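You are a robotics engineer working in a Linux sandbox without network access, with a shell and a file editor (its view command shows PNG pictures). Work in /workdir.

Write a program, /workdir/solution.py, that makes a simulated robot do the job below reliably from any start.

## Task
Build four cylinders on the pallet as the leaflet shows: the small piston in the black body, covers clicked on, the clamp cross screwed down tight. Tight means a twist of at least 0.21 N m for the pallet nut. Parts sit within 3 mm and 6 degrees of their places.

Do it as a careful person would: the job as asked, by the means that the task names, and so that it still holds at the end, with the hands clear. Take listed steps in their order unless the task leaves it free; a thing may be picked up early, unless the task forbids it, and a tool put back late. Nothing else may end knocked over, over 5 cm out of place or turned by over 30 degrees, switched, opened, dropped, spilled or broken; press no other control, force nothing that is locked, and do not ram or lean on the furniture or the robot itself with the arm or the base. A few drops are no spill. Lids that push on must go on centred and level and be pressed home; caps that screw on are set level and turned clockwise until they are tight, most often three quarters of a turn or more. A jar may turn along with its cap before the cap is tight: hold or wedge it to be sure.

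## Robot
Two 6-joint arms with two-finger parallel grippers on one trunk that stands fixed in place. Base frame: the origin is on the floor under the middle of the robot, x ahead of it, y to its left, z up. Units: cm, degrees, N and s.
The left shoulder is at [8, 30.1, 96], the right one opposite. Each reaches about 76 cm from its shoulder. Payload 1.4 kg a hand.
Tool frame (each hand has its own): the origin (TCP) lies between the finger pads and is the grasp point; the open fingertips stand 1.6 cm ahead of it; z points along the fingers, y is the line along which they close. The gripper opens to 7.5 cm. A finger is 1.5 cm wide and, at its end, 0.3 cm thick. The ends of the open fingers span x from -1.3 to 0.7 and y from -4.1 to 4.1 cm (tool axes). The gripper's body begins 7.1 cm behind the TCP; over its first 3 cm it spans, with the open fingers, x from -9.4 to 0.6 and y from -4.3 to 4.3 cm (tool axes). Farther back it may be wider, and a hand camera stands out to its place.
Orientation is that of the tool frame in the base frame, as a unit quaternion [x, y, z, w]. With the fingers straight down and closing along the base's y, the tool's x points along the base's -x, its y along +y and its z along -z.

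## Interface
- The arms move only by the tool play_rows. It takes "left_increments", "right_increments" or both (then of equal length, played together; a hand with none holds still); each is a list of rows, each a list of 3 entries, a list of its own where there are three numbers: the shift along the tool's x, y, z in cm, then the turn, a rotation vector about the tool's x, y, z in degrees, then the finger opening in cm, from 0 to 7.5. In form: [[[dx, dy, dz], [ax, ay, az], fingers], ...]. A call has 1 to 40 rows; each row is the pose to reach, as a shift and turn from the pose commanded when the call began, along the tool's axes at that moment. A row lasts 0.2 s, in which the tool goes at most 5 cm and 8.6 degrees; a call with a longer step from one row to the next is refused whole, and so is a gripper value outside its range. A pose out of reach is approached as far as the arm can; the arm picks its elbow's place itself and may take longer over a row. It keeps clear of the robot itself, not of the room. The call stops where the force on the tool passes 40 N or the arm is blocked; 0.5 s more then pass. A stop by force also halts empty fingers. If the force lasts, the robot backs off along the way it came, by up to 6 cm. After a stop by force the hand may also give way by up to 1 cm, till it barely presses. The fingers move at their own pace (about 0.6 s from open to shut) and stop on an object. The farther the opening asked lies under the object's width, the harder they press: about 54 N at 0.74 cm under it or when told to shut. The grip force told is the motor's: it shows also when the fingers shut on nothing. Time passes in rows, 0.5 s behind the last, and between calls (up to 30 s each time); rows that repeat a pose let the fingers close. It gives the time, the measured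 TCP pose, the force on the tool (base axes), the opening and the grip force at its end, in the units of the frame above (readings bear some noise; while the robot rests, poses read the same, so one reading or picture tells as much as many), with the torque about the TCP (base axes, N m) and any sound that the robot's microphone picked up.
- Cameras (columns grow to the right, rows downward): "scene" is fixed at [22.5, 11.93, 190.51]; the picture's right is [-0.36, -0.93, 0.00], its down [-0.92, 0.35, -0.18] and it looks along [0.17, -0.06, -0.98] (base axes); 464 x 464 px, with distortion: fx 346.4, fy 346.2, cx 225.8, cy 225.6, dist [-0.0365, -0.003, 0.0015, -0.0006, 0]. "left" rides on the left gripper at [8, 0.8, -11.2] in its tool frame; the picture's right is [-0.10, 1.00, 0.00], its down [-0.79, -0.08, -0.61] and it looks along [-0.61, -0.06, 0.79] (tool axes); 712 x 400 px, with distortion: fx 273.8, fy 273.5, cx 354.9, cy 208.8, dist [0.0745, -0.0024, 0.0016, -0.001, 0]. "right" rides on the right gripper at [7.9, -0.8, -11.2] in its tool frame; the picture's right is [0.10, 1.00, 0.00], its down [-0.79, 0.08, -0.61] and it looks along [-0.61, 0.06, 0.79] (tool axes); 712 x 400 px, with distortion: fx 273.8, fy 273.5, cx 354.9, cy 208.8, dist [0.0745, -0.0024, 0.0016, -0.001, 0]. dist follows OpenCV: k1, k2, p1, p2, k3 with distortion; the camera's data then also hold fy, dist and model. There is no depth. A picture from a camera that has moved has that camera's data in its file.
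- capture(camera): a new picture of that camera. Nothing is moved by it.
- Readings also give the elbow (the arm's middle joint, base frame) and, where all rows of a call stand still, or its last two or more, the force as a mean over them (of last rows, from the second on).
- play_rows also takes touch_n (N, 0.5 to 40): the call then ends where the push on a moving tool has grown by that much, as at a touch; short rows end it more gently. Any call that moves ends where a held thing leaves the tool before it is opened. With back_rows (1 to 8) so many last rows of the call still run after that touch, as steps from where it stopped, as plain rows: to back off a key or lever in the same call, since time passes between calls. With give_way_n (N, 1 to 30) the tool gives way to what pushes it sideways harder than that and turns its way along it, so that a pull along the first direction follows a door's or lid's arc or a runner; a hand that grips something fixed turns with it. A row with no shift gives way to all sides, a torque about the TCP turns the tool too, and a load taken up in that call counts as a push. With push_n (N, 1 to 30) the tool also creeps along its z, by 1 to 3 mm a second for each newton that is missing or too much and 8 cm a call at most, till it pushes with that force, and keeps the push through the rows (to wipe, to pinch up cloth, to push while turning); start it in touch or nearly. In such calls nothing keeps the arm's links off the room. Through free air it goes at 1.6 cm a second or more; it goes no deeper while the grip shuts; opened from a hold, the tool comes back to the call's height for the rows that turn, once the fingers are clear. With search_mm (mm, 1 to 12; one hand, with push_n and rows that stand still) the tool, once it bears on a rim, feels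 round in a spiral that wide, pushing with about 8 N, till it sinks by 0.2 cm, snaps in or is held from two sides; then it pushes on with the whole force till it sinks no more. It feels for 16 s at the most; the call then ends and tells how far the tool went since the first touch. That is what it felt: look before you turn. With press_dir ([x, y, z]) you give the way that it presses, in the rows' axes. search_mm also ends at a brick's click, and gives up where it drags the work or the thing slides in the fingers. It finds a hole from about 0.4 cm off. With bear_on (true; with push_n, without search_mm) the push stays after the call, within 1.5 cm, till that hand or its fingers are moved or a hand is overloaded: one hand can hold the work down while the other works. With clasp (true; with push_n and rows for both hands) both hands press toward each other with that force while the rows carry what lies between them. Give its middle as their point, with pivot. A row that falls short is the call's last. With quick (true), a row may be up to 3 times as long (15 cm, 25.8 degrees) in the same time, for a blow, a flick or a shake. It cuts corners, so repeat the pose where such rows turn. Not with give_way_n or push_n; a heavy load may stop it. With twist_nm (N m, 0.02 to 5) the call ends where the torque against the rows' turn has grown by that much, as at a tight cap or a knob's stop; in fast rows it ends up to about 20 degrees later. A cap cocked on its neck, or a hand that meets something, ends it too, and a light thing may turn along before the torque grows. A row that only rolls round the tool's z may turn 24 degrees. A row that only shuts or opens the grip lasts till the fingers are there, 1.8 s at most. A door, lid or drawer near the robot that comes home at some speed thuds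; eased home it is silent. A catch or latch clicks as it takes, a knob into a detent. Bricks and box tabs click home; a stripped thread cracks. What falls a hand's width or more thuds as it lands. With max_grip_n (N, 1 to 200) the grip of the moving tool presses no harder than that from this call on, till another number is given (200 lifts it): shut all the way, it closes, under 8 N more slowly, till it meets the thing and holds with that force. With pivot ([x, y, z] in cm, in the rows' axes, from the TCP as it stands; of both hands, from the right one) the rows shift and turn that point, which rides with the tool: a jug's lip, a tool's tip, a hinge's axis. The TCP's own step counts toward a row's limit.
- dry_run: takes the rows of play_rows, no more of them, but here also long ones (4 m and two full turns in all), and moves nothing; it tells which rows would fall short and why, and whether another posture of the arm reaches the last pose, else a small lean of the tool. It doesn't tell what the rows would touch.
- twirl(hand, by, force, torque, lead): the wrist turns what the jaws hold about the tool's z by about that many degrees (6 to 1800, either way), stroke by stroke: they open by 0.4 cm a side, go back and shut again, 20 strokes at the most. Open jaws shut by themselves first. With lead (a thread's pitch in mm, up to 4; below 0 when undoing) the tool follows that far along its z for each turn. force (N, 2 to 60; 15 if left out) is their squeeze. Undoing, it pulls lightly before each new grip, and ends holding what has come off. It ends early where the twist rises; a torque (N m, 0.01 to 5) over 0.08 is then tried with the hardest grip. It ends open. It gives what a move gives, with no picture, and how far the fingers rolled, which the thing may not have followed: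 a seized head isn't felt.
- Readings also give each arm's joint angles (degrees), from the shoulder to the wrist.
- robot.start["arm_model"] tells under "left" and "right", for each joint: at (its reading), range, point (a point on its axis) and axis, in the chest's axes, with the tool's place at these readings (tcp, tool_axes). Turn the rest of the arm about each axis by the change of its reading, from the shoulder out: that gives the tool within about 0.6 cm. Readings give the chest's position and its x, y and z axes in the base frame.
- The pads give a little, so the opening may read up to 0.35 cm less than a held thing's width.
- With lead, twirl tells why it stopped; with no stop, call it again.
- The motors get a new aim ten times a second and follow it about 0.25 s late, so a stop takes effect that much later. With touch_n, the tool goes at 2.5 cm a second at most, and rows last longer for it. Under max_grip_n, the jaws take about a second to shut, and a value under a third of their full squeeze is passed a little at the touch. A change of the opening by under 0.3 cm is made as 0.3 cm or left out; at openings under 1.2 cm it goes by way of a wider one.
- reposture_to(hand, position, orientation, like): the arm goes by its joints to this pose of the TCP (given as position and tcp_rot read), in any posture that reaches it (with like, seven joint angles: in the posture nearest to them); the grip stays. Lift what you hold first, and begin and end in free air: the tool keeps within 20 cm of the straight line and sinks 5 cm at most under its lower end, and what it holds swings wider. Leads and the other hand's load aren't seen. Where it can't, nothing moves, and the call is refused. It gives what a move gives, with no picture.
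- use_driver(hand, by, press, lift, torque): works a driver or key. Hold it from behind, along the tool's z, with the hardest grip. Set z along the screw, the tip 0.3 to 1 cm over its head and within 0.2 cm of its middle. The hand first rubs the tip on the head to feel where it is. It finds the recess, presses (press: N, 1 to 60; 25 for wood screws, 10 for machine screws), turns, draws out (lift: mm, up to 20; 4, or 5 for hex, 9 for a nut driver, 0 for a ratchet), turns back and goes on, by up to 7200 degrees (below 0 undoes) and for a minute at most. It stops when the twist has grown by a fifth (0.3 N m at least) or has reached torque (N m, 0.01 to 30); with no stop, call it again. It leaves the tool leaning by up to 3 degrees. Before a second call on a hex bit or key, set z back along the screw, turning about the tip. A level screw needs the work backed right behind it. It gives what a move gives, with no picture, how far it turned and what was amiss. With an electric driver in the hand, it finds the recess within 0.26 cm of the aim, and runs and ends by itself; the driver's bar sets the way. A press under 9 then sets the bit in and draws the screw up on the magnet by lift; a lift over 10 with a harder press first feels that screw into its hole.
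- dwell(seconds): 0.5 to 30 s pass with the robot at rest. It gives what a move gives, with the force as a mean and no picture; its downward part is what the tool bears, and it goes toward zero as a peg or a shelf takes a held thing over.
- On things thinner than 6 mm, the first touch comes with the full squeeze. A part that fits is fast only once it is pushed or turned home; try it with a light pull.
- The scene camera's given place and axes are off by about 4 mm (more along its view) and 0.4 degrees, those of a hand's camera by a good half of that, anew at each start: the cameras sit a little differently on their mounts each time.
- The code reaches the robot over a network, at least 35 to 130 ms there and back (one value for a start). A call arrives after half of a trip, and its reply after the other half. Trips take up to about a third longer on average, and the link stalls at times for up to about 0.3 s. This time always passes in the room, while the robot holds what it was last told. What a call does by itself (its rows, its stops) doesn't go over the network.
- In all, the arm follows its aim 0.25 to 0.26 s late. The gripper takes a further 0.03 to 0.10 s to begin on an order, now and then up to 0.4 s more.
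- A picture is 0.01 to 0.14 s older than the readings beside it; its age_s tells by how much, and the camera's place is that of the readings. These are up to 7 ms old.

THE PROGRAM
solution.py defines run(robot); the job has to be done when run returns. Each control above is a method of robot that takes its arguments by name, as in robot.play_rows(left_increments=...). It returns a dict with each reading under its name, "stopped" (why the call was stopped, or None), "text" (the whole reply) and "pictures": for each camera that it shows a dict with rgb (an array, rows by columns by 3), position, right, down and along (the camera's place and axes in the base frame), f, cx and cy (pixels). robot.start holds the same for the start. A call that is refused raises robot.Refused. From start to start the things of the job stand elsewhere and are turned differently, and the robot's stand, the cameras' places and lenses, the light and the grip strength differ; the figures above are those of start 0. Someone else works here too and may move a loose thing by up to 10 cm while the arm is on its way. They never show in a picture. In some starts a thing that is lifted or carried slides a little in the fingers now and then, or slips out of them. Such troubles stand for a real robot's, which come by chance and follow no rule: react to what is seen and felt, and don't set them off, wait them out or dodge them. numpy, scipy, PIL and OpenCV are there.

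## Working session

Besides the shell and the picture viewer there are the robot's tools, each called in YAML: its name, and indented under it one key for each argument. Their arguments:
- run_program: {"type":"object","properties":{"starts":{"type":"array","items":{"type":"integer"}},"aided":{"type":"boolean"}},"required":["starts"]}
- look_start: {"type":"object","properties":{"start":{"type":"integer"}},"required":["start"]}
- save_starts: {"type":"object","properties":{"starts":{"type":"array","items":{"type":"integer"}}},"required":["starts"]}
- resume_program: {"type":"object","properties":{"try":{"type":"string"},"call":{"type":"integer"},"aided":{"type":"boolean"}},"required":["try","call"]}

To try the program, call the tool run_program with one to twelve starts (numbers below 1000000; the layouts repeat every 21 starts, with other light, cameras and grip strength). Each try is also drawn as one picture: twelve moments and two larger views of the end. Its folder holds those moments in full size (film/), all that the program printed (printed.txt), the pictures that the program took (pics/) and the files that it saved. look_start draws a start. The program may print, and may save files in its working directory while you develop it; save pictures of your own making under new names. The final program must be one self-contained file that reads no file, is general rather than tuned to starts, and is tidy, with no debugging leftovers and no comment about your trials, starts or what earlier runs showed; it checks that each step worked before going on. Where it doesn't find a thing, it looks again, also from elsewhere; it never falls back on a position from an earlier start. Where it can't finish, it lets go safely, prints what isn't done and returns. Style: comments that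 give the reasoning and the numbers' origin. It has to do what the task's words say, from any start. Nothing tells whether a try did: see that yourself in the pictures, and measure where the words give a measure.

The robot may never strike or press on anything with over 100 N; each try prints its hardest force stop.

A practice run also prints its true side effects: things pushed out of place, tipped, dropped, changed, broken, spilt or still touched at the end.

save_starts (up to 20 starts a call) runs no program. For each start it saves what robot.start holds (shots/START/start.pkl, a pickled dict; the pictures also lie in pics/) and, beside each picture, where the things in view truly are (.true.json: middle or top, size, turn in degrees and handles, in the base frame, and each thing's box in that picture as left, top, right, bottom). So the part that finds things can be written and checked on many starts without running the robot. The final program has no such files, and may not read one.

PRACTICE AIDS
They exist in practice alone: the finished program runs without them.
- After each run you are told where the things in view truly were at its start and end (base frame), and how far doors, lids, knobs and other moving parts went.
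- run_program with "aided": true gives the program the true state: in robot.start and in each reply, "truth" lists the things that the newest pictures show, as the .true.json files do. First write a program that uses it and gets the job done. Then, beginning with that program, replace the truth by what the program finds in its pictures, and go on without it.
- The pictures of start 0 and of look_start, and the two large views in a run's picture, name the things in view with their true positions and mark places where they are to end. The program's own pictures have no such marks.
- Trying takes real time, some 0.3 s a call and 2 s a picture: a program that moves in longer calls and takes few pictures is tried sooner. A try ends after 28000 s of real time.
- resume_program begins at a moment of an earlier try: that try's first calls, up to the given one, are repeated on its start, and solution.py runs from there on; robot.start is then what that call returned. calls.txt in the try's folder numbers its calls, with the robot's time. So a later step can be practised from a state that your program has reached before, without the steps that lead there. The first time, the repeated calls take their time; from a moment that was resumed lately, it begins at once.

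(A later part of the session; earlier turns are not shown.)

```bash
cd /workdir; ls; ls src tmp runs; wc -l src/* dev.py ex_base.py; cat src/s10_geom.py src/s20_shape.py
```

```text
dev.py
ex_base.py
pics
runs
shots
solution.py
src
start0
tmp
runs:
002_start11
004_start17
005_start17

src:
s10_geom.py
s20_shape.py
s30_parts.py
s40_fit.py

tmp:
a.png
a0.png
a1.png
a1.py
ba.py
c1.py
c2.pkl
c2.py
c3.py
c4.pkl
c4.py
c5.py
h.png
k1.py
pm.py
s0.png
sc0.png
sc1.png
top0.png
top1.png
   55 src/s10_geom.py
  122 src/s20_shape.py
   66 src/s30_parts.py
  206 src/s40_fit.py
   63 dev.py
   56 ex_base.py
  568 total
import numpy as np
import cv2
from scipy.spatial import ConvexHull
from scipy.spatial.transform import Rotation

# ---------------------------------------------------------------- poses
# A pose is a 4 x 4 matrix, in cm.  Angles are in degrees unless a name says otherwise.

UP = np.array([0.0, 0.0, 1.0])
inv = np.linalg.inv
norm = np.linalg.norm


def turn(vector):
    return Rotation.from_rotvec(np.radians(vector)).as_matrix()


def turn_of(matrix):
    return np.degrees(Rotation.from_matrix(matrix[:3, :3]).as_rotvec())


def pose(place=(0, 0, 0), axes=np.eye(3)):
    out = np.eye(4)
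    out[:3, :3], out[:3, 3] = axes, place
    return out


def upright(x, y, z, yaw=0.0):
    return pose((x, y, z), turn([0, 0, yaw]))


def moved(at, by):
    return pose(at[:3, 3] + by, at[:3, :3])


def carry(at, points):
    return np.asarray(points, float) @ at[:3, :3].T + at[:3, 3]


def yaw_of(at):
    return np.degrees(np.arctan2(at[1, 0], at[0, 0]))


def wrap(angle, period=360.0):
    return (angle + period / 2) % period - period / 2


def unit(v):
    return v / np.maximum(norm(v, axis=-1, keepdims=True), 1e-12)


def angle_between(a, b):
    return np.degrees(np.arccos(np.clip(unit(a) @ unit(b), -1, 1)))


# ---------------------------------------------------------------- solids

(VOID, WOOD, PLATE, WHITE, RED, BLACK, SILVER, BLUE, ORANGE, YELLOW, BRASS, STEEL, HOLE, COIL, FINGER) = range(15)
# Colours (R, G, B) as the hand cameras show them where the bench top is WOOD.
COLOUR = np.array([(90, 90, 95), (158, 128, 88), (62, 66, 74), (168, 165, 158), (135, 28, 38), (36, 35, 37),
                   (130, 128, 128), (45, 85, 150), (195, 70, 42), (175, 135, 30), (135, 90, 30), (120, 112, 108),
                   (45, 42, 40), (115, 108, 102), (42, 41, 40)], np.float32)


class Shape:
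    """A solid made of turned profiles and convex blocks, in its own frame."""

    def __init__(self):
        self.lathes, self.blocks, self.lines = [], [], []

    def lathe(self, stuff, profile, at=(0.0, 0.0)):
        self.lathes.append((stuff, np.array(profile, float), np.array([at[0], at[1], 0.0])))
        return self

    def block(self, stuff, corners):
        self.blocks.append((stuff, np.unique(ConvexHull(corners).equations.round(6), axis=0)))
        return self

    def slab(self, stuff, outline, low, high):
        for z in (low, high):
            ring = np.c_[outline, np.full(len(outline), z)]
            self.lines += [(a, b) for a, b in zip(ring, np.roll(ring, 1, 0)) if norm(a - b) > 1]
        return self.block(stuff, [(x, y, z) for x, y in outline for z in (low, high)])

    def edges(self, eye, gap):
        """Points along all rims and outlines as seen from eye, gap radians apart: place, direction, edge number."""
        found, lines = [], [(a, b, 1000 + i) for i, (a, b) in enumerate(self.lines)]
        for i, (_, profile, at) in enumerate(self.lathes):
            d = eye - at
            step = gap * norm(d - UP * profile[:, 1].mean())
            for j, (r, z) in enumerate(profile):
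                if r > 0 and (j == 0 or (r, z) != tuple(profile[0])):
                    n = int(np.clip(2 * np.pi * r / step, 8, 90))
                    a = (np.arange(n) + 0.5) * 2 * np.pi / n
                    c, s = np.cos(a), np.sin(a)
                    found.append((np.c_[r * c, r * s, 0 * a + z] + at, np.c_[-s, c, 0 * a], np.full(n, 40 * i + j)))
            for j, ((r, z0), (r1, z1)) in enumerate(zip(profile[:-1], profile[1:])):
                if 0 < r == r1 < norm(d[:2]) and z1 - z0 > 0.25:
                    for side in (-1, 1):
                        a = np.arctan2(d[1], d[0]) + side * np.arccos(r / norm(d[:2]))
                        foot = at + (r + 0.002) * np.array([np.cos(a), np.sin(a), 0])
                        lines.append((foot + UP * z0, foot + UP * z1, 40 * i + 20 + j))
        for a, b, number in lines:
            n = int(np.clip(norm(b - a) / (gap * norm(eye - (a + b) / 2)), 1, 70))
            share = (np.arange(n)[:, None] + 1) / (n + 1)
            found.append((a + share * (b - a), np.tile(unit(b - a), (n, 1)), np.full(n, number)))
        return [np.concatenate(column) for column in zip(*found)]

    def hit(self, eye, rays):
        """First hit of each ray: its distance (in ray lengths), the stuff and the surface's normal."""
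        best = np.full(len(rays), np.inf)
        stuffs, normals = np.zeros(len(rays), int), np.zeros((len(rays), 3))

        def keep(index, t, stuff, normal):
            nearer = t < best[index]
            index = index[nearer]
            best[index], stuffs[index], normals[index] = t[nearer], stuff, normal[nearer]

        square = (rays ** 2).sum(1)
        with np.errstate(all="ignore"):
            for stuff, profile, at in self.lathes:
                o = eye - at
                low, high = profile[:, 1].min(), profile[:, 1].max()
                c = o - UP * (low + high) / 2
                index = np.flatnonzero(c @ c - (rays @ c) ** 2 / square
                                       < profile[:, 0].max() ** 2 + (high - low) ** 2 / 4 + 1e-3)
                if not len(index):
                    continue
                d = rays[index]
                (r0, z0), (r1, z1) = profile[:-1].T, profile[1:].T
                flat = z0 == z1
                slope = np.where(flat, 0, (r1 - r0) / (z1 - z0))
                a, b, dz = r0 + slope * (o[2] - z0), slope * d[:, 2:], d[:, 2:]
                dd, od = (d[:, :2] ** 2).sum(1)[:, None], (d[:, :2] @ o[:2])[:, None]
                qa, qb = dd - b * b, od - a * b
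                root = np.sqrt(qb * qb - qa * (o[:2] @ o[:2] - a * a))
                t = np.full(root.shape, np.inf)
                for sign in (-1, 1):
                    s = (-qb + sign * root) / qa
                    z = o[2] + s * dz
                    t = np.where((s > 0) & (s < t) & ((z - z0) * (z - z1) <= 0), s, t)
                s = (z0 - o[2]) / dz
                rr = o[:2] @ o[:2] + 2 * s * od + s * s * dd
                t = np.where(flat, np.where((s > 0) & ((rr - r0 * r0) * (rr - r1 * r1) <= 0), s, np.inf), t)
                j = t.argmin(1)
                t = t[np.arange(len(t)), j]
                out = unit(o[:2] + d[:, :2] * np.where(np.isfinite(t), t, 0)[:, None])
                keep(index, t, stuff, unit(np.c_[out * (z1 - z0)[j, None], (r0 - r1)[j]]))
            for stuff, planes in self.blocks:
                along = rays @ planes[:, :3].T
                t = -(planes[:, :3] @ eye + planes[:, 3]) / along
                entry = np.where(along < 0, t, -np.inf)
                j = entry.argmax(1)
                enter = entry.max(1)
                index = np.flatnonzero((enter > 0) & (enter <= np.where(along >= 0, t, np.inf).min(1)))
                keep(index, enter[index], stuff, planes[j[index], :3])
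        return best, stuffs, normals


def cast(things, rays):
    """First hit of camera rays on things, each a (shape, pose in the camera's frame): depth, stuff, normal, which."""
    depth, stuff = np.full(len(rays), 1e4), np.zeros(len(rays), int)
    normal, which = np.zeros((len(rays), 3)), np.full(len(rays), -1)
    for i, (shape, at) in enumerate(things):
        axes = at[:3, :3]
        t, s, n = shape.hit(-at[:3, 3] @ axes, rays @ axes)
        nearer = t < depth
        depth[nearer], stuff[nearer], normal[nearer], which[nearer] = t[nearer], s[nearer], n[nearer] @ axes.T, i
    return depth, stuff, normal, which


def rounded(half_x, half_y, radius):
    return np.array([(sx * (half_x - radius) + radius * np.cos(a), sy * (half_y - radius) + radius * np.sin(a))
                     for k, (sx, sy) in enumerate(((1, 1), (-1, 1), (-1, -1), (1, -1)))
                     for a in np.radians(90 * k + np.array([0, 45, 90]))])
```

```bash
cd /workdir; cat src/s30_parts.py src/s40_fit.py
```

```text
# ---------------------------------------------------------------- the parts

TABLE_Z = 74.0
BASE_TOP = 0.8
DECK = 0.8
PITCH = 3.5
PINS = ((6.6, 0.0), (-6.6, 0.0))
NESTS = (((PITCH, PITCH), BLACK), ((PITCH, -PITCH), RED), ((-PITCH, -PITCH), SILVER), ((-PITCH, PITCH), RED))


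def make_base():
    shape = Shape().slab(PLATE, rounded(10.0, 7.2, 0.2), 0, BASE_TOP)
    for at, r in zip(PINS, (0.6, 0.4)):
        shape.lathe(STEEL, [(r, BASE_TOP), (r, BASE_TOP + 1.0), (r - 0.18, BASE_TOP + 1.2), (0, BASE_TOP + 1.2)], at)
    for x in (-9.2, 9.2):
        for y in (-6.4, 6.4):
            shape.lathe(STEEL, [(0.45, BASE_TOP), (0.45, BASE_TOP + 0.06), (0, BASE_TOP + 0.06)], (x, y))
    return shape


def make_pallet():
    shape = Shape().slab(WHITE, rounded(7.9, 6.2, 0.5), 0, DECK)
    for at, stuff in NESTS:
        shape.lathe(stuff, [(2.4, DECK), (2.4, DECK + 0.5), (2.2, DECK + 0.5), (2.08, DECK + 0.38), (2.08, DECK)], at)
    for at, r in zip(PINS, (0.65, 0.45)):
        shape.lathe(HOLE, [(r, DECK + 0.005), (0, DECK + 0.005)], at)
    return shape.lathe(SILVER, [(0.8, DECK), (0.8, 4.6), (0.4, 4.6), (0.4, 7.9), (0.28, 8.1), (0, 8.1)])


def make_body(stuff):
    bore = 1.0 if stuff == BLACK else 1.3
    return Shape().lathe(stuff, [(0, 0), (2.0, 0), (2.0, 3.2), (1.72, 3.2), (1.6, 3.08), (1.6, 2.6),
                                 (bore + 0.12, 2.6), (bore, 2.48), (bore, 0.4), (0, 0.4)])


def make_piston(head, radius, rod):
    shape = Shape().lathe(head, [(0, 0), (radius, 0), (radius, 0.5), (0, 0.5)])
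    return shape.lathe(rod, [(0.5, 0.5), (0.5, 4.45), (0.38, 4.6), (0, 4.6)])


def make_cross():
    shape = Shape().lathe(ORANGE, [(0.5, 0), (1.4, 0), (1.4, 2.2), (0.5, 2.2), (0.5, 0)])
    for (x, y), _ in NESTS:
        shape.lathe(ORANGE, [(0.7, 0), (1.2, 0), (1.2, 0.5), (0.7, 0.5), (0.7, 0)], (x, y))
        out, across = unit(np.array([x, y])), unit(np.array([-y, x]))
        shape.slab(ORANGE, np.array([out * a + across * b for a, b in ((1, -0.6), (4, -0.6), (4, 0.6), (1, 0.6))]), 0, 0.5)
    return shape


SHAPES = {
    "table": Shape().block(WOOD, [(x, y, z) for x in (-200, 200) for y in (-200, 200) for z in (-3, 0)]),
    "base": make_base(),
    "pallet": make_pallet(),
    "red body": make_body(RED),
    "black body": make_body(BLACK),
    "silver body": make_body(SILVER),
    "large piston": make_piston(BLACK, 1.25, STEEL),
    "small piston": make_piston(BRASS, 0.95, BRASS),
    "spring": Shape().lathe(COIL, [(0.65, 0), (0.8, 0), (0.8, 1.6), (0.65, 1.6), (0.65, 0)]),
    "cover": Shape().lathe(BLUE, [(0.6, 0), (1.55, 0), (1.55, 0.5), (2.0, 0.5), (2.0, 1.4), (0.6, 1.4), (0.6, 0)]),
    "cross": make_cross(),
    "nut": Shape().lathe(YELLOW, [(0.4, 0), (1.1, 0), (1.1, 0.2), (0.8, 0.2), (0.8, 1.6), (1.8, 1.6), (1.8, 2.6),
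                                  (0.4, 2.6), (0.4, 0)]),
}


# ---------------------------------------------------------------- fitting solids to a picture


class Picture:
    """One camera picture, with its lens, and its colours scaled so that the bench top is WOOD."""

    def __init__(self, data, gain=None):
        self.focal, self.middle = np.array([data["f"], data["fy"]]), np.array([data["cx"], data["cy"]])
        self.lens = np.array(data["dist"], float)
        axes = np.array([data["right"], data["down"], data["along"]], float).T
        self.read = pose(data["position"], Rotation.from_matrix(axes).as_matrix())
        self.raw = data["rgb"]
        self.height, self.width = self.raw.shape[:2]
        rgb = cv2.GaussianBlur(self.raw.astype(np.float32), (0, 0), 0.6)
        # The wood is by far the largest thing of its hue: red over green over blue, by moderate steps.
        r, g, b = (rgb[::3, ::3].reshape(-1, 3) + 1).T
        wood = (r > 1.05 * g) & (r < 1.6 * g) & (g > 1.15 * b) & (g < 2.1 * b) & (r > 50)
        if wood.mean() > 0.02:
            gain = COLOUR[WOOD] / [np.median(r[wood]), np.median(g[wood]), np.median(b[wood])]
        self.gain = np.ones(3, np.float32) if gain is None else np.float32(gain)
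        self.rgb = rgb * self.gain

    def project(self, points):
        x, y = np.moveaxis(points[..., :2] / np.maximum(points[..., 2:], 1e-3), -1, 0)
        k1, k2, p1, p2, _ = self.lens
        rr = x * x + y * y
        # Far outside the picture the lens polynomial folds back, so it is held at its value for r^2 = 4.
        held = np.minimum(rr, 4.0)
        k = 1 + k1 * held + k2 * held * held
        near = rr < 4.0
        bent = np.stack([x * k + near * (2 * p1 * x * y + p2 * (rr + 2 * x * x)),
                         y * k + near * (p1 * (rr + 2 * y * y) + 2 * p2 * x * y)], -1)
        return bent * self.focal + self.middle

    def rays(self, pixels):
        pixels = np.asarray(pixels, float).reshape(-1, 2)
        rays = np.c_[(pixels - self.middle) / self.focal, np.ones(len(pixels))]
        for _ in range(7):
            rays[:, :2] += 0.85 * (pixels - self.project(rays)) / self.focal
        return rays

    def inside(self, pixels, margin=2):
        return ((pixels >= margin) & (pixels <= [self.width - 1 - margin, self.height - 1 - margin])).all(-1)

    def colours(self, pixels):
        flat = pixels.reshape(len(pixels), -1, 2).astype(np.float32)
        found = cv2.remap(self.rgb, flat[..., 0], flat[..., 1], cv2.INTER_CUBIC, borderMode=cv2.BORDER_REPLICATE)
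        return found.reshape(pixels.shape[:-1] + (3,))


class Edges:
    """The edges that the first `count` of things should show in a picture; poses are in the camera's frame."""

    def __init__(self, picture, things, count, gap=3.0, outline_only=False):
        self.picture = picture
        columns = []
        for i, (shape, at) in enumerate(things[:count]):
            points, along, number = shape.edges(-at[:3, 3] @ at[:3, :3], gap / picture.focal[0])
            columns.append((points, carry(at, points), along @ at[:3, :3].T, number, np.full(len(points), i)))
        own, points, along, number, owner = [np.concatenate(column) for column in zip(*columns)]
        pixels = picture.project(points)
        way = picture.project(points + 0.01 * along) - pixels
        normal = unit(np.c_[-way[:, 1], way[:, 0]])
        index = np.flatnonzero(picture.inside(pixels, 3) & (points[:, 2] > 2))
        depth = cast(things, points[index] / points[index, 2:])[0]
        index = index[depth > points[index, 2] - 0.03]
        # What lies just to either side tells whether there is an edge at all, and between which colours.  A crease
        # within one colour is weak, and of use only where no change of colour lies within two pixels.
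        sides = picture.rays(np.concatenate([pixels[index] + k * normal[index] for k in (-0.25, 0.25, -2, 2)]))
        depth, stuff, facing, _ = [np.array(np.split(column, 4)) for column in cast(things, sides)]
        change = stuff[0] != stuff[1]
        crease = ((facing[2] * facing[3]).sum(1) < 0.5) | (abs(depth[0] - depth[1]) > 0.8)
        crease &= ((facing[0] * facing[1]).sum(1) < 0.85) | (abs(depth[0] - depth[1]) > 0.8)
        keep = change | (crease & (stuff[2:] == stuff[0]).all(0) & (not outline_only))
        keep &= ~((stuff == FINGER) & (depth < points[index, 2] + 1.0)).any(0)
        stuff = stuff[:2]
        index, self.stuff, self.change = index[keep], stuff[:, keep], change[keep]
        self.own, self.points, self.number, self.owner = own[index], points[index], number[index], owner[index]
        self.pixels, self.normal = pixels[index], normal[index]
        step = COLOUR[self.stuff[1]] - COLOUR[self.stuff[0]]
        self.way = unit(step)
        # Bare metal mirrors its surroundings, and like colours differ by shading only: such edges have no known sign.
        metal = np.isin(self.stuff, (STEEL, COIL, SILVER)).any(0)
        self.signed = (norm(step, axis=1) > np.where(metal, 110, 35)) & (self.stuff != VOID).all(0)
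        self.weight = np.where(self.signed, 1.0, np.where(self.change, 0.6, 0.3))

    def strength(self, slope):
        """How well colour slopes (edge, place, colour) agree with each edge, in grey levels per pixel."""
        size = norm(slope, axis=-1)
        along = (slope * self.way[:, None]).sum(-1)
        return np.where(self.signed[:, None], size * np.clip(along / (size + 1e-6) / 0.7, 0, 1), size)

    def best_shift(self, reach):
        """The shift in the picture, up to reach pixels, that lays most of the edges on edges of the right kind."""
        step = 1 if reach <= 8 else 2
        rgb = cv2.GaussianBlur(self.picture.rgb, (0, 0), 0.6 * step)
        slopes = [cv2.Sobel(rgb, -1, dx, 1 - dx, scale=1 / 8) for dx in (1, 0)]
        span = np.arange(-(reach // step), reach // step + 1) * step
        shifts = np.stack(np.meshgrid(span, span), -1).reshape(-1, 2)
        shifts = shifts[norm(shifts, axis=1) <= reach]
        some = self.pick(np.flatnonzero(self.change)[::max(1, self.change.sum() // 250)])
        u, v = np.moveaxis(np.rint(some.pixels).astype(int)[:, None] + shifts, -1, 0)
        u, v = u.clip(0, self.picture.width - 1), v.clip(0, self.picture.height - 1)
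        across = slopes[0][v, u] * some.normal[:, :1, None] + slopes[1][v, u] * some.normal[:, 1:, None]
        along = slopes[1][v, u] * some.normal[:, :1, None] - slopes[0][v, u] * some.normal[:, 1:, None]
        s = np.maximum(some.strength(across) - 0.7 * norm(along, axis=-1), 0)
        score = some.weight @ (s / (s + 8.0)) * (1 - 0.15 * (norm(shifts, axis=1) / reach) ** 2)
        return shifts[score.argmax()]

    def pick(self, index):
        out = object.__new__(Edges)
        out.__dict__ = {k: v if k == "picture" else v[:, index] if k == "stuff" else v[index] for k, v in vars(self).items()}
        return out

    def candidates(self, reach, shift=(0, 0)):
        """Along each edge's normal: places (pixels from the edge) where the colour changes fastest, and how fast."""
        steps = np.arange(-reach - 1, reach + 1.01, 0.5)
        along = self.normal[:, ::-1] * [1, -1]
        line = (self.pixels + shift)[:, None] + steps[:, None] * self.normal[:, None]
        colours = sum(self.picture.colours(line + k * along[:, None]) for k in (-1.2, 0, 1.2)) / 3
        s = self.strength(colours[:, 2:] - colours[:, :-2]) * self.picture.inside(line[:, 1:-1], 1)
        before, at, after = s[:, :-2], s[:, 1:-1], s[:, 2:]
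        peak = (at >= before) & (at > after) & (before > 0) & (after > 0)
        place = steps[2:-2] + 0.25 * (after - before) / np.maximum(2 * at - before - after, 1e-6) * peak
        return place + (self.normal @ np.array(shift, float))[:, None], at * peak


def nudge(frame, step):
    """A small motion (shift in cm, turn in degrees), given in the axes of frame and about its origin."""
    return frame @ pose(step[:3], turn(step[3:])) @ inv(frame)


class Fit:
    """Moves things (in the camera's frame) till their edges lie on the picture's.

    All of them move together about `frame`, as far as `doubt` (standard deviations: three shifts, three turns)
    makes likely.  Those with a doubt of their own in `loose` also move by themselves.  `others` stay put and only
    hide them or give them a background.
    """

    def __init__(self, picture, things, others, frame, doubt, loose=None, search=0, reaches=(5, 3, 2), riders=()):
        loose = loose or {}
        columns = {i: 6 + 6 * k for k, i in enumerate(loose)}
        prior = 1 / np.maximum(np.concatenate([doubt] + list(loose.values())), 1e-4) ** 2
        state = np.zeros(len(prior))
        self.poses, self.motion = [at for _, at in things], np.eye(4)
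        self.share, self.count, self.edges = 0.0, 0, None
        for stage, reach in enumerate(reaches):
            scene = [(shape, at) for (shape, _), at in zip(things, self.poses)]
            scene += [(shape, self.motion @ at) for shape, at in riders] + list(others)
            edges = Edges(picture, scene, len(things), gap=4.0 if reach > 3 else 3.0, outline_only=reach > 3)
            if edges.change.sum() < 6:
                self.share, self.count = 0.0, 0
                return
            shift = edges.best_shift(search) if search and stage == 0 else (0, 0)
            place, strength = edges.candidates(reach, shift)
            firm = strength ** 2 / (strength ** 2 + 5.0 ** 2)
            liking = strength / (strength + 15.0)
            offset, rows = edges.normal @ np.array(shift, float), np.arange(len(place))
            points, here = edges.points, np.zeros(len(place))
            for width in np.geomspace(0.7 * reach, max(0.5, 0.2 * reach), 5):
                j = (liking * np.exp(-0.5 * ((place - offset[:, None]) / (1.5 * width)) ** 2)).argmax(1)
                aim = place[rows, j]
                weight = edges.weight * firm[rows, j] / (1 + ((aim - offset) / width) ** 2) ** 2
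                pull = np.stack([(picture.project(points + 1e-3 * e) - picture.project(points)) * edges.normal
                                 for e in np.eye(3)], 1).sum(-1) * 1e3
                slopes = np.zeros((len(points), len(state)))
                for at, mask, column in [(self.motion @ frame, rows, 0)] + [(self.poses[i], rows[edges.owner == i], c) for i, c in columns.items()]:
                    slopes[mask, column:column + 3] = pull[mask] @ at[:3, :3]
                    slopes[mask, column + 3:column + 6] = np.radians(np.cross(points[mask] - at[:3, 3], pull[mask]) @ at[:3, :3])
                self.information = slopes.T @ (slopes * weight[:, None]) + np.diag(prior)
                state += np.linalg.solve(self.information, slopes.T @ (weight * (aim - here)) - prior * state)
                self.motion = nudge(frame, state[:6])
                self.poses = [self.motion @ (nudge(at, state[columns[i]:columns[i] + 6]) @ at if i in columns else at)
                              for i, (_, at) in enumerate(things)]
                stack = np.array(self.poses)[edges.owner]
                points = np.einsum("kij,kj->ki", stack[:, :3, :3], edges.own) + stack[:, :3, 3]
                offset = here = ((picture.project(points) - edges.pixels) * edges.normal).sum(1)
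        self.edges, self.state, self.miss, self.weight = edges, state, aim - here, weight
        # An edge counts as found where a clear change of colour lies within a pixel of it.
        self.found = (abs(self.miss) < 1.0) & (strength[rows, j] > 4.0)
        self.count = int(edges.change.sum())
        self.share = self.share_of(edges.change)

    def share_of(self, mask):
        weight = self.edges.weight * (mask & self.edges.change)
        return float(weight @ self.found / max(weight.sum(), 1e-6))


def make_finger(side):
    """One finger at opening 0, as two convex pieces (tool frame), a little too large so that it masks safely."""
    levels = [(1.6, -1.0, 0.0, 0.3), (-1.0, -1.8, 0.0, 0.85), (-5.2, -5.5, 0.15, 2.75), (-7.2, -9.0, 0.2, 2.8)]
    shape = Shape()
    for pair in zip(levels[:-1], levels[1:]):
        shape.block(FINGER, [(x, side * y, z) for z, far, inner, outer in pair for x in (0.9, far) for y in (inner - 0.1, outer + 0.1)])
    return shape


FINGERS = {side: make_finger(side) for side in (1, -1)}
PALM = Shape().block(FINGER, [(x, y, z) for x in (-9.4, 1.0) for y in (-4.6, 4.6) for z in (-10.0, -6.2)])


def hand_things(tool, opening):
    return [(PALM, tool)] + [(FINGERS[side], tool @ pose((0, side * opening / 2, 0))) for side in (1, -1)]
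```

```bash
cd /workdir; cat dev.py ex_base.py; cat tmp/c5.py; cat tmp/pm.py
```

```text
import json,glob,pickle,cv2
import numpy as np
from scipy.spatial.transform import Rotation as Rot
def load(i): return pickle.load(open(f'/workdir/shots/{i}/start.pkl','rb'))
def truth(i): return json.load(open(f'/workdir/shots/{i}/pics/000_scene.true.json'))['things']
def KD(p): return np.array([[p['f'],0,p['cx']],[0,p['fy'],p['cy']],[0,0,1.]]),np.array(p['dist'],float)
def camR(p): return np.array([p['right'],p['down'],p['along']],float).T
def proj(p,X):
    K,D=KD(p); Xc=(np.atleast_2d(X)-np.array(p['position']))@camR(p)
    return cv2.projectPoints(Xc.astype(float),np.zeros(3),np.zeros(3),K,D)[0][:,0]
def ray(p,uv):
    K,D=KD(p); n=cv2.undistortPoints(np.array(uv,float).reshape(-1,1,2),K,D)[:,0]
    return np.c_[n,np.ones(len(n))]@camR(p).T
def onz(p,uv,z):
    d=ray(p,uv); o=np.array(p['position']); return o+d*((z-o[2])/d[:,2])[:,None]
def topview(p,z=74,x0=15,x1=100,y0=-60,y1=75,s=6):
    xs=np.arange(x1,x0,-1/s); ys=np.arange(y1,y0,-1/s)
    X,Y=np.meshgrid(xs,ys,indexing='ij')
    uv=proj(p,np.c_[X.ravel(),Y.ravel(),np.full(X.size,z)]).reshape(*X.shape,2).astype(np.float32)
    return cv2.remap(p['rgb'],uv[...,0],uv[...,1],cv2.INTER_CUBIC)
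def pics(run):
    L=pickle.load(open(glob.glob(f'/workdir/runs/{run:03d}_*')[0]+'/log.pkl','rb'))
    return {e[1]:e[3] for e in L if e[0]=='pic'},L
def montage(ims,cols=2,name='/workdir/tmp/a.png',labels=None,flip=True,scale=1):
    ims=[np.ascontiguousarray(i[::-1,::-1] if flip else i) for i in ims]
    if scale!=1: ims=[cv2.resize(i,None,fx=scale,fy=scale,interpolation=cv2.INTER_CUBIC) for i in ims]
    H=max(i.shape[0] for i in ims); W=max(i.shape[1] for i in ims)
    ims=[np.pad(i,((0,H-i.shape[0]),(0,W-i.shape[1]),(0,0))) for i in ims]
    if labels:
        for i,l in zip(ims,labels): cv2.putText(i,str(l),(4,16),0,0.55,(255,255,0),1,cv2.LINE_AA)
    while len(ims)%cols: ims.append(np.zeros_like(ims[0]))
    cv2.imwrite(name,np.vstack([np.hstack(ims[i:i+cols]) for i in range(0,len(ims),cols)])[:,:,::-1])
def circ(c,r,n=48):
    a=np.linspace(0,2*np.pi,n,endpoint=False); return np.array(c)+np.c_[r*np.cos(a),r*np.sin(a),0*a]
def overlay(p,T):
    im=p['rgb'].copy()
    for t in T:
        c=t['centre']; 
        if ((np.array(c)-p['position'])@p['along'])<3: continue
        if t['name'] in('cylinder pallet','clamp cross'):
            a=np.radians(t['yaw']);R=np.array([[np.cos(a),-np.sin(a)],[np.sin(a),np.cos(a)]])
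            X=np.c_[np.array([[1,1],[1,-1],[-1,-1],[-1,1]])*np.array(t['size'][:2])/2@R.T+c[:2],np.full(4,74.)]
            cv2.polylines(im,[(proj(p,X)*16).astype(np.int32)],True,(0,255,0),1,cv2.LINE_AA,4)
        else:
            for z in t['foot_top_z']:
                uv=proj(p,circ([c[0],c[1],z],t['size'][0]/2))
                if abs(uv).max()<2000: cv2.polylines(im,[(uv*16).astype(np.int32)],True,(0,255,0),1,cv2.LINE_AA,4)
    return im
def src(ns=None,upto=99):
    ns={} if ns is None else ns
    for f in sorted(glob.glob('/workdir/src/s*.py')):
        if int(f.split('/')[-1][1:3])<=upto: exec(compile(open(f).read(),f,'exec'),ns)
    return ns
def drawfit(fit,im=None,s=1,pic=None):
    e=fit.edges; pic=pic or e.picture
    im=(255*(pic.raw/255.)**0.75).astype(np.uint8) if im is None else im
    if s!=1 and im.shape[0]==pic.raw.shape[0]: im=cv2.resize(im,None,fx=s,fy=s,interpolation=cv2.INTER_CUBIC)
    if e is None: return im
    st=np.array(fit.poses)[e.owner]; X=np.einsum('kij,kj->ki',st[:,:3,:3],e.own)+st[:,:3,3]
    for uv,f,c in zip(pic.project(X),fit.found,e.change):
        col=((0,255,0) if c else (0,255,255)) if f else ((255,0,255) if c else (255,255,255))
        cv2.circle(im,tuple(np.rint(((uv+0.5)*s-0.5)*8).astype(int)),int(max(4,2.5*s)),col,-1,cv2.LINE_AA,3)
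    return im
import time, pickle
import numpy as np, cv2
from scipy.spatial.transform import Rotation as Rot

def rotv(v): return Rot.from_rotvec(np.radians(v)).as_matrix()
def vec(R): return np.degrees(Rot.from_matrix(R).as_rotvec())
DOWN=np.diag([-1.,1,-1])
def orient(yaw,tilt): return rotv([0,0,yaw])@rotv([0,-tilt,0])@DOWN
def joints(side,p,R):
    """side +1 left, -1 right -> (stretch, q1,q2,q3,q4,q5,q6)"""
    w=p-16.63*R[:,2]-4.40*R[:,0]-[6,30*side,96]
    a=np.arctan2(w[1],w[0]); u=np.array([np.cos(a),np.sin(a),0]); v=np.array([-u[1],u[0],0])
    z=R[:,2]
    pitch=np.arctan2(z@u,-z[2]); out=np.arcsin(np.clip(z@v,-1,1))
    r=np.hypot(w[0],w[1])-2-7.4*np.sin(pitch); h=w[2]+7.4*np.cos(pitch)
    d=np.hypot(r,h)
    bend=np.arccos(np.clip((d*d-26.4**2-25.225**2)/(2*26.4*25.225),-1,1))
    q2=np.arctan2(r,h)-np.arctan2(25.225*np.sin(bend),26.4+25.225*np.cos(bend))
    q2=np.degrees(q2); q3=np.degrees(bend)+13.76; q4=180-np.degrees(pitch)-q2-q3
    x0=-(u*np.cos(pitch)+np.array([0,0,1])*np.sin(pitch)); y0=np.cross(z,x0)
    roll=np.degrees(np.arctan2(R[:,0]@y0,R[:,0]@x0))
    return np.array([d,-side*np.degrees(a),q2,q3,q4,90+side*np.degrees(out),-side*roll])
def ok(side,p,R,dmax=51.0):
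    j=joints(side,p,R)
    return j[0]<dmax and j[2]>-80 and j[3]<172 and abs(j[4])<86 and abs(j[5]-90)<84 and abs(j[6])<116
LOG=[]
class Arm:
    def __init__(s,robot,name):
        s.r=robot; s.n=name; s.side=1 if name=='left' else -1; s.take(robot.start); s.cp,s.cR=s.p.copy(),s.R.copy(); s.g=7.5
    def take(s,rep):
        s.rep=rep
        s.p=np.array(rep[s.n+'_position'],float); s.R=Rot.from_quat(rep[s.n+'_tcp_rot']).as_matrix()
    def rows(s,p,R,g,step=3.0,turn=7.0,hold=0):
        d=s.cR.T@(p-s.cp); w=vec(s.cR.T@R)
        n=int(max(1,np.ceil(np.linalg.norm(d)/step),np.ceil(np.linalg.norm(w)/turn)))
        rows=[[(d*k/n).tolist(),(w*k/n).tolist(),float(g)] for k in range(1,n+1)]
        return rows+[rows[-1]]*hold
    def go(s,p=None,R=None,g=None,step=3.0,turn=7.0,hold=0,**kw):
        p=s.cp if p is None else np.array(p,float); R=s.cR if R is None else R; g=s.g if g is None else g
        if not ok(s.side,p,R):
            print('UNREACH',p,joints(s.side,p,R).round(1)); return None
        t0=time.time()
        rep=s.r.play_rows(**{s.n+'_increments':s.rows(p,R,g,step,turn,hold)},**kw)
        s.take(rep); s.cp,s.cR,s.g=p.copy(),R.copy(),g
        print('%s t=%.1f cmd'%(s.n,rep['t']),p.round(2),'err',(s.p-p).round(2),vec(s.R@R.T).round(2),'F',rep[s.n+'_contact_force'],'w',rep[s.n+'_gripper_width'],rep[s.n+'_grasp_force'],'stop',rep['stopped'],'real %.1f'%(time.time()-t0))
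        extra=[l for l in rep['text'].split('\n') if not l.startswith(('left_','right_','t:','chest','left joints','right joints'))]
        if extra: print('    ',extra)
        if rep['stopped'] or 'out of reach' in rep['text']: s.cp,s.cR=s.p.copy(),s.R.copy()
        LOG.append(('go',s.n,p,R,{k:v for k,v in rep.items() if k!='pictures'}))
        return rep
    def snap(s,tag,cam=None):
        rep=s.r.capture(camera=cam or s.n)
        pic=rep['pictures'][cam or s.n]
        LOG.append(('pic',tag,cam or s.n,pic,{k:v for k,v in rep.items() if k!='pictures'},{k:v for k,v in s.rep.items() if k!='pictures'}))
        return pic
def dump(): pickle.dump(LOG,open('log.pkl','wb'))
exec(open('/workdir/tmp/c1.py').read().split("if __name__")[0])
from ex_base import joints
from scipy.optimize import least_squares
PAR,objs,eyes=pickle.load(open('/workdir/tmp/c4.pkl','rb'))
np.set_printoptions(suppress=True,linewidth=200)
def FK(side,q):
    q1,q2,q3,q4,q5,q6=q
    T=pose((6,30*side,96),turn([0,0,-side*q1]))@pose((2,0,0),turn([0,q2,0]))@pose((0,0,26.4),turn([0,q3-13.76,0]))@pose((0,0,25.225),turn([0,q4+13.76,0]))
    T=T@pose((0,0,7.4),turn([-side*(q5-90),0,0]))@pose((0,0,0),turn([0,0,-side*q6]))@pose((4.4,0,16.63))
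    return T
D={'left':[],'right':[]}
for t,eye in eyes.items():
    e=E_[t];h=e[2];side=1 if h=='left' else -1
    rd=Picture(e[3]).read@inv(mount[h]); tr=eye@inv(mount[h])
    q=joints(side,rd[:3,3],rd[:3,:3])[1:]
    dq=joints(side,tr[:3,3],tr[:3,:3])[1:]-q
    print(t,q.round(0),'dp',(tr-rd)[:3,3].round(2),'dR',turn_of(tr@inv(rd)).round(2),'tool',turn_of(inv(rd)@tr).round(2),'dq',dq.round(2), norm(FK(side,q)-rd).round(3))
    D[h].append((q,tr))
for h,side in(('left',1),('right',-1)):
  for model in (0,1):
    def res(x):
        out=[]
        for q,tr in D[h]:
            T=FK(side,q+x[:6])@pose(x[6:9],turn(x[9:12]))
            if model: T=pose(x[12:15],turn(x[15:18]))@T
            out+=[(T-tr)[:3,3]*3,turn_of(T@inv(tr))]
        return np.r_[np.concatenate(out),x[6:]*.05]
    r=least_squares(res,np.zeros(18)); R=r.fun[:-12].reshape(-1,6)/[3,3,3,1,1,1]
    print(h,r.x.round(2),'rms',R.std(0).round(2))
import scipy.sparse as sp
PAR=dict(bx=10,by=7.2,bt=.8,pin=6.6,pr0=.6,pr1=.4,ph=1.4,pc=.18,pcz=.25,sx=9.2,sy=6.4,sr=.45,sh=.08,
 px=7.9,py=6.2,deck=.8,pitch=3.42,ro=2.4,ri=2.08,rh=.55,rc=.12,h0=.63,h1=.43,tr=.8,th=4.6,sr2=.4,top=8.1,tc=.12,tcz=.2,
 br=2.0,bh=3.15,cb=1.6,cbc=.12,cbz=2.6,bore=1.3,bore_s=1.0,bc=.12,
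 lr=1.25,lh=.5,smr=.95,smh=.5,rod=.5,pt=4.6,ptc=.12,spr=.8,sph=1.6,
 cr=1.98,ch=1.36,cz=.5,plug=1.55,chole=.6,
 hub=1.38,hubh=2.2,hubi=.5,eo=1.22,ei=.7,eh=.48,arm=.6,ah=.48,
 nr=1.78,nh=2.6,nz=1.6,nn=.8,nc=1.1,ncz=.2,ni=.45)
def build(P):
    g=type('G',(),P); S=dict(SHAPES)
    s=Shape().slab(PLATE,rounded(g.bx,g.by,.2),0,g.bt)
    for x,r in((g.pin,g.pr0),(-g.pin,g.pr1)): s.lathe(STEEL,[(r,g.bt),(r,g.bt+g.ph-g.pcz),(r-g.pc,g.bt+g.ph),(0,g.bt+g.ph)],(x,0))
    for x in(-g.sx,g.sx):
        for y in(-g.sy,g.sy): s.lathe(STEEL,[(g.sr,g.bt+g.sh),(0,g.bt+g.sh)],(x,y))
    S['base']=s
    s=Shape().slab(WHITE,rounded(g.px,g.py,.5),0,g.deck); D=g.deck
    for at,st in NESTS: s.lathe(st,[(g.ro,D),(g.ro,D+g.rh),(g.ri+g.rc,D+g.rh),(g.ri,D+g.rh-g.rc),(g.ri,D)],np.sign(at)*g.pitch)
    for x,r in((g.pin,g.h0),(-g.pin,g.h1)): s.lathe(HOLE,[(r,D+.005),(0,D+.005)],(x,0))
    S['pallet']=s.lathe(SILVER,[(g.tr,D),(g.tr,g.th),(g.sr2,g.th),(g.sr2,g.top-g.tcz),(g.sr2-g.tc,g.top),(0,g.top)])
    for n,st,b in(('red',RED,g.bore),('black',BLACK,g.bore_s),('silver',SILVER,g.bore)):
        S[n+' body']=Shape().lathe(st,[(0,0),(g.br,0),(g.br,g.bh),(g.cb+g.cbc,g.bh),(g.cb,g.bh-g.cbc),(g.cb,g.cbz),(b+g.bc,g.cbz),(b,g.cbz-g.bc),(b,.4),(0,.4)])
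    for n,a,b,r,h in(('large',BLACK,STEEL,g.lr,g.lh),('small',BRASS,BRASS,g.smr,g.smh)):
        S[n+' piston']=Shape().lathe(a,[(0,0),(r,0),(r,h),(0,h)]).lathe(b,[(g.rod,h),(g.rod,g.pt-g.ptc),(g.rod-g.ptc,g.pt),(0,g.pt)])
    S['spring']=Shape().lathe(COIL,[(0,0),(g.spr,0),(g.spr,g.sph),(0,g.sph)])
    S['cover']=Shape().lathe(BLUE,[(g.chole,0),(g.plug,0),(g.plug,g.cz),(g.cr,g.cz),(g.cr,g.ch),(g.chole,g.ch),(g.chole,0)])
    s=Shape().lathe(ORANGE,[(g.hubi,0),(g.hub,0),(g.hub,g.hubh),(g.hubi,g.hubh),(g.hubi,0)])
    for at,_ in NESTS:
        x,y=np.sign(at)*g.pitch
        s.lathe(ORANGE,[(g.ei,0),(g.eo,0),(g.eo,g.eh),(g.ei,g.eh),(g.ei,0)],(x,y))
        o,c=unit(np.array([x,y])),unit(np.array([-y,x]))
        s.slab(ORANGE,np.array([o*a+c*b for a,b in((1,-g.arm),(3.9,-g.arm),(3.9,g.arm),(1,g.arm))]),0,g.ah)
    S['cross']=s
    S['nut']=Shape().lathe(YELLOW,[(g.ni,0),(g.nc,0),(g.nc,g.ncz),(g.nn,g.ncz),(g.nn,g.nz),(g.nr,g.nz),(g.nr,g.nh),(g.ni,g.nh),(g.ni,0)])
    return S
def dshape(a,b,own,num):
    """displacement of samples between shapes a and b"""
    out=np.zeros_like(own)
    for n in np.unique(num):
        m=num==n
        if n>=1000:
            if len(a.lines)!=len(b.lines): continue
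            (p,q),(p2,q2)=a.lines[n-1000],b.lines[n-1000]; t=((own[m]-p)@(q-p)/norm(q-p)**2)[:,None]; out[m]=(p2-p)*(1-t)+(q2-q)*t
        else:
            li,j=divmod(n,40); _,pa,at=a.lathes[li]; _,pb,at2=b.lathes[li]; d=(pb-pa)[j%20]
            out[m]=at2-at+unit((own[m]-at)*[1,1,0])*d[0]+UP*d[1]*(j<20)
    return out
def ba(views,PAR,objs,width,reach,psig=0.15,fixed=()):
    """views: dict(pic,eye,things=[objkey],extra=callable(C)->things); objs: key->[name,pose,sigma6,pose0]"""
    S=build(PAR); keys=[k for k in PAR if k not in fixed]; dS=[build({**PAR,k:PAR[k]+1e-3}) for k in keys]
    oc={k:len(keys)+6*i for i,k in enumerate(objs)}; c0=len(keys)+6*len(objs); N=c0+6*len(views)
    prior=np.r_[[1/psig**2]*len(keys),np.concatenate([1/np.maximum(objs[k][2],1e-4)**2 for k in objs]),[1,1,1,.1,.1,.1]*len(views)]
    x0=np.zeros(N)
    for k,o in objs.items():
        d=inv(o[3])@o[1]; x0[oc[k]:oc[k]+6]=np.r_[d[:3,3],turn_of(d)]
    data=[]
    for vi,v in enumerate(views):
        pic=v['pic']; C=inv(v['eye']); th=[(S[objs[k][0]],C@objs[k][1]) for k in v['things']]
        e=Edges(pic,th+v['extra'](C),len(th),outline_only=reach>4.5); place,st=e.candidates(reach); X=e.points
        pull=np.stack([((pic.project(X+1e-3*a)-pic.project(X))*e.normal).sum(1) for a in np.eye(3)],1)*1e3
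        A=np.zeros((len(X),N)); A[:,c0+6*vi:c0+6*vi+6]=np.c_[pull,np.radians(np.cross(X,pull))]
        for i,k in enumerate(v['things']):
            m=e.owner==i
            if not m.any(): continue
            pl=pull[m]@th[i][1][:3,:3]; n=objs[k][0]
            A[m,oc[k]:oc[k]+6]=np.c_[pl,np.radians(np.cross(e.own[m],pl))]
            for pi,D in enumerate(dS):
                if DEP[keys[pi]] & {n}: A[m,pi]=(dshape(S[n],D[n],e.own[m],e.number[m])*pl).sum(1)*1e3
        data.append((sp.csr_matrix(A),place,st,e))
    x=np.zeros(N)
    for wd in np.geomspace(max(width,reach*.6),width,5):
        H=np.diag(prior); gq=-prior*x0; tot=[]
        for (A,place,st,e),v in zip(data,views):
            off=A@x; j=(st/(st+15)*np.exp(-.5*((place-off[:,None])/(1.5*wd))**2)).argmax(1); r=np.arange(len(j)); aim=place[r,j]; s=st[r,j]
            w=e.weight*s*s/(s*s+25)/(1+((aim-off)/wd)**2)**2
            H+=(A.T@sp.diags(w)@A).toarray(); gq+=A.T@(w*aim)
            v['share']=float((e.weight*e.change)@((abs(aim-off)<1)&(s>4))/max((e.weight*e.change).sum(),1)); v['res']=(e,aim-off,w)
        x=np.linalg.solve(H,gq)
    sd=np.sqrt(np.diag(inv(H)))
    for i,k in enumerate(keys): PAR[k]+=x[i]
    for k,o in objs.items(): o[1]=nudge(o[1],x[oc[k]:oc[k]+6])@o[1]
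    for vi,v in enumerate(views): v['eye']=inv(nudge(np.eye(4),x[c0+6*vi:c0+6*vi+6])@inv(v['eye']))
    return dict(zip(keys,sd))
def _dep():
    S=build(PAR); out={}
    for k in PAR:
        D=build({**PAR,k:PAR[k]+1e-3}); out[k]={n for n in S if any(not np.array_equal(a[1],b[1]) or not np.array_equal(a[2],b[2]) for a,b in zip(S[n].lathes,D[n].lathes)) or not np.array_equal(S[n].lines,D[n].lines)}
    return out
DEP=_dep()
```

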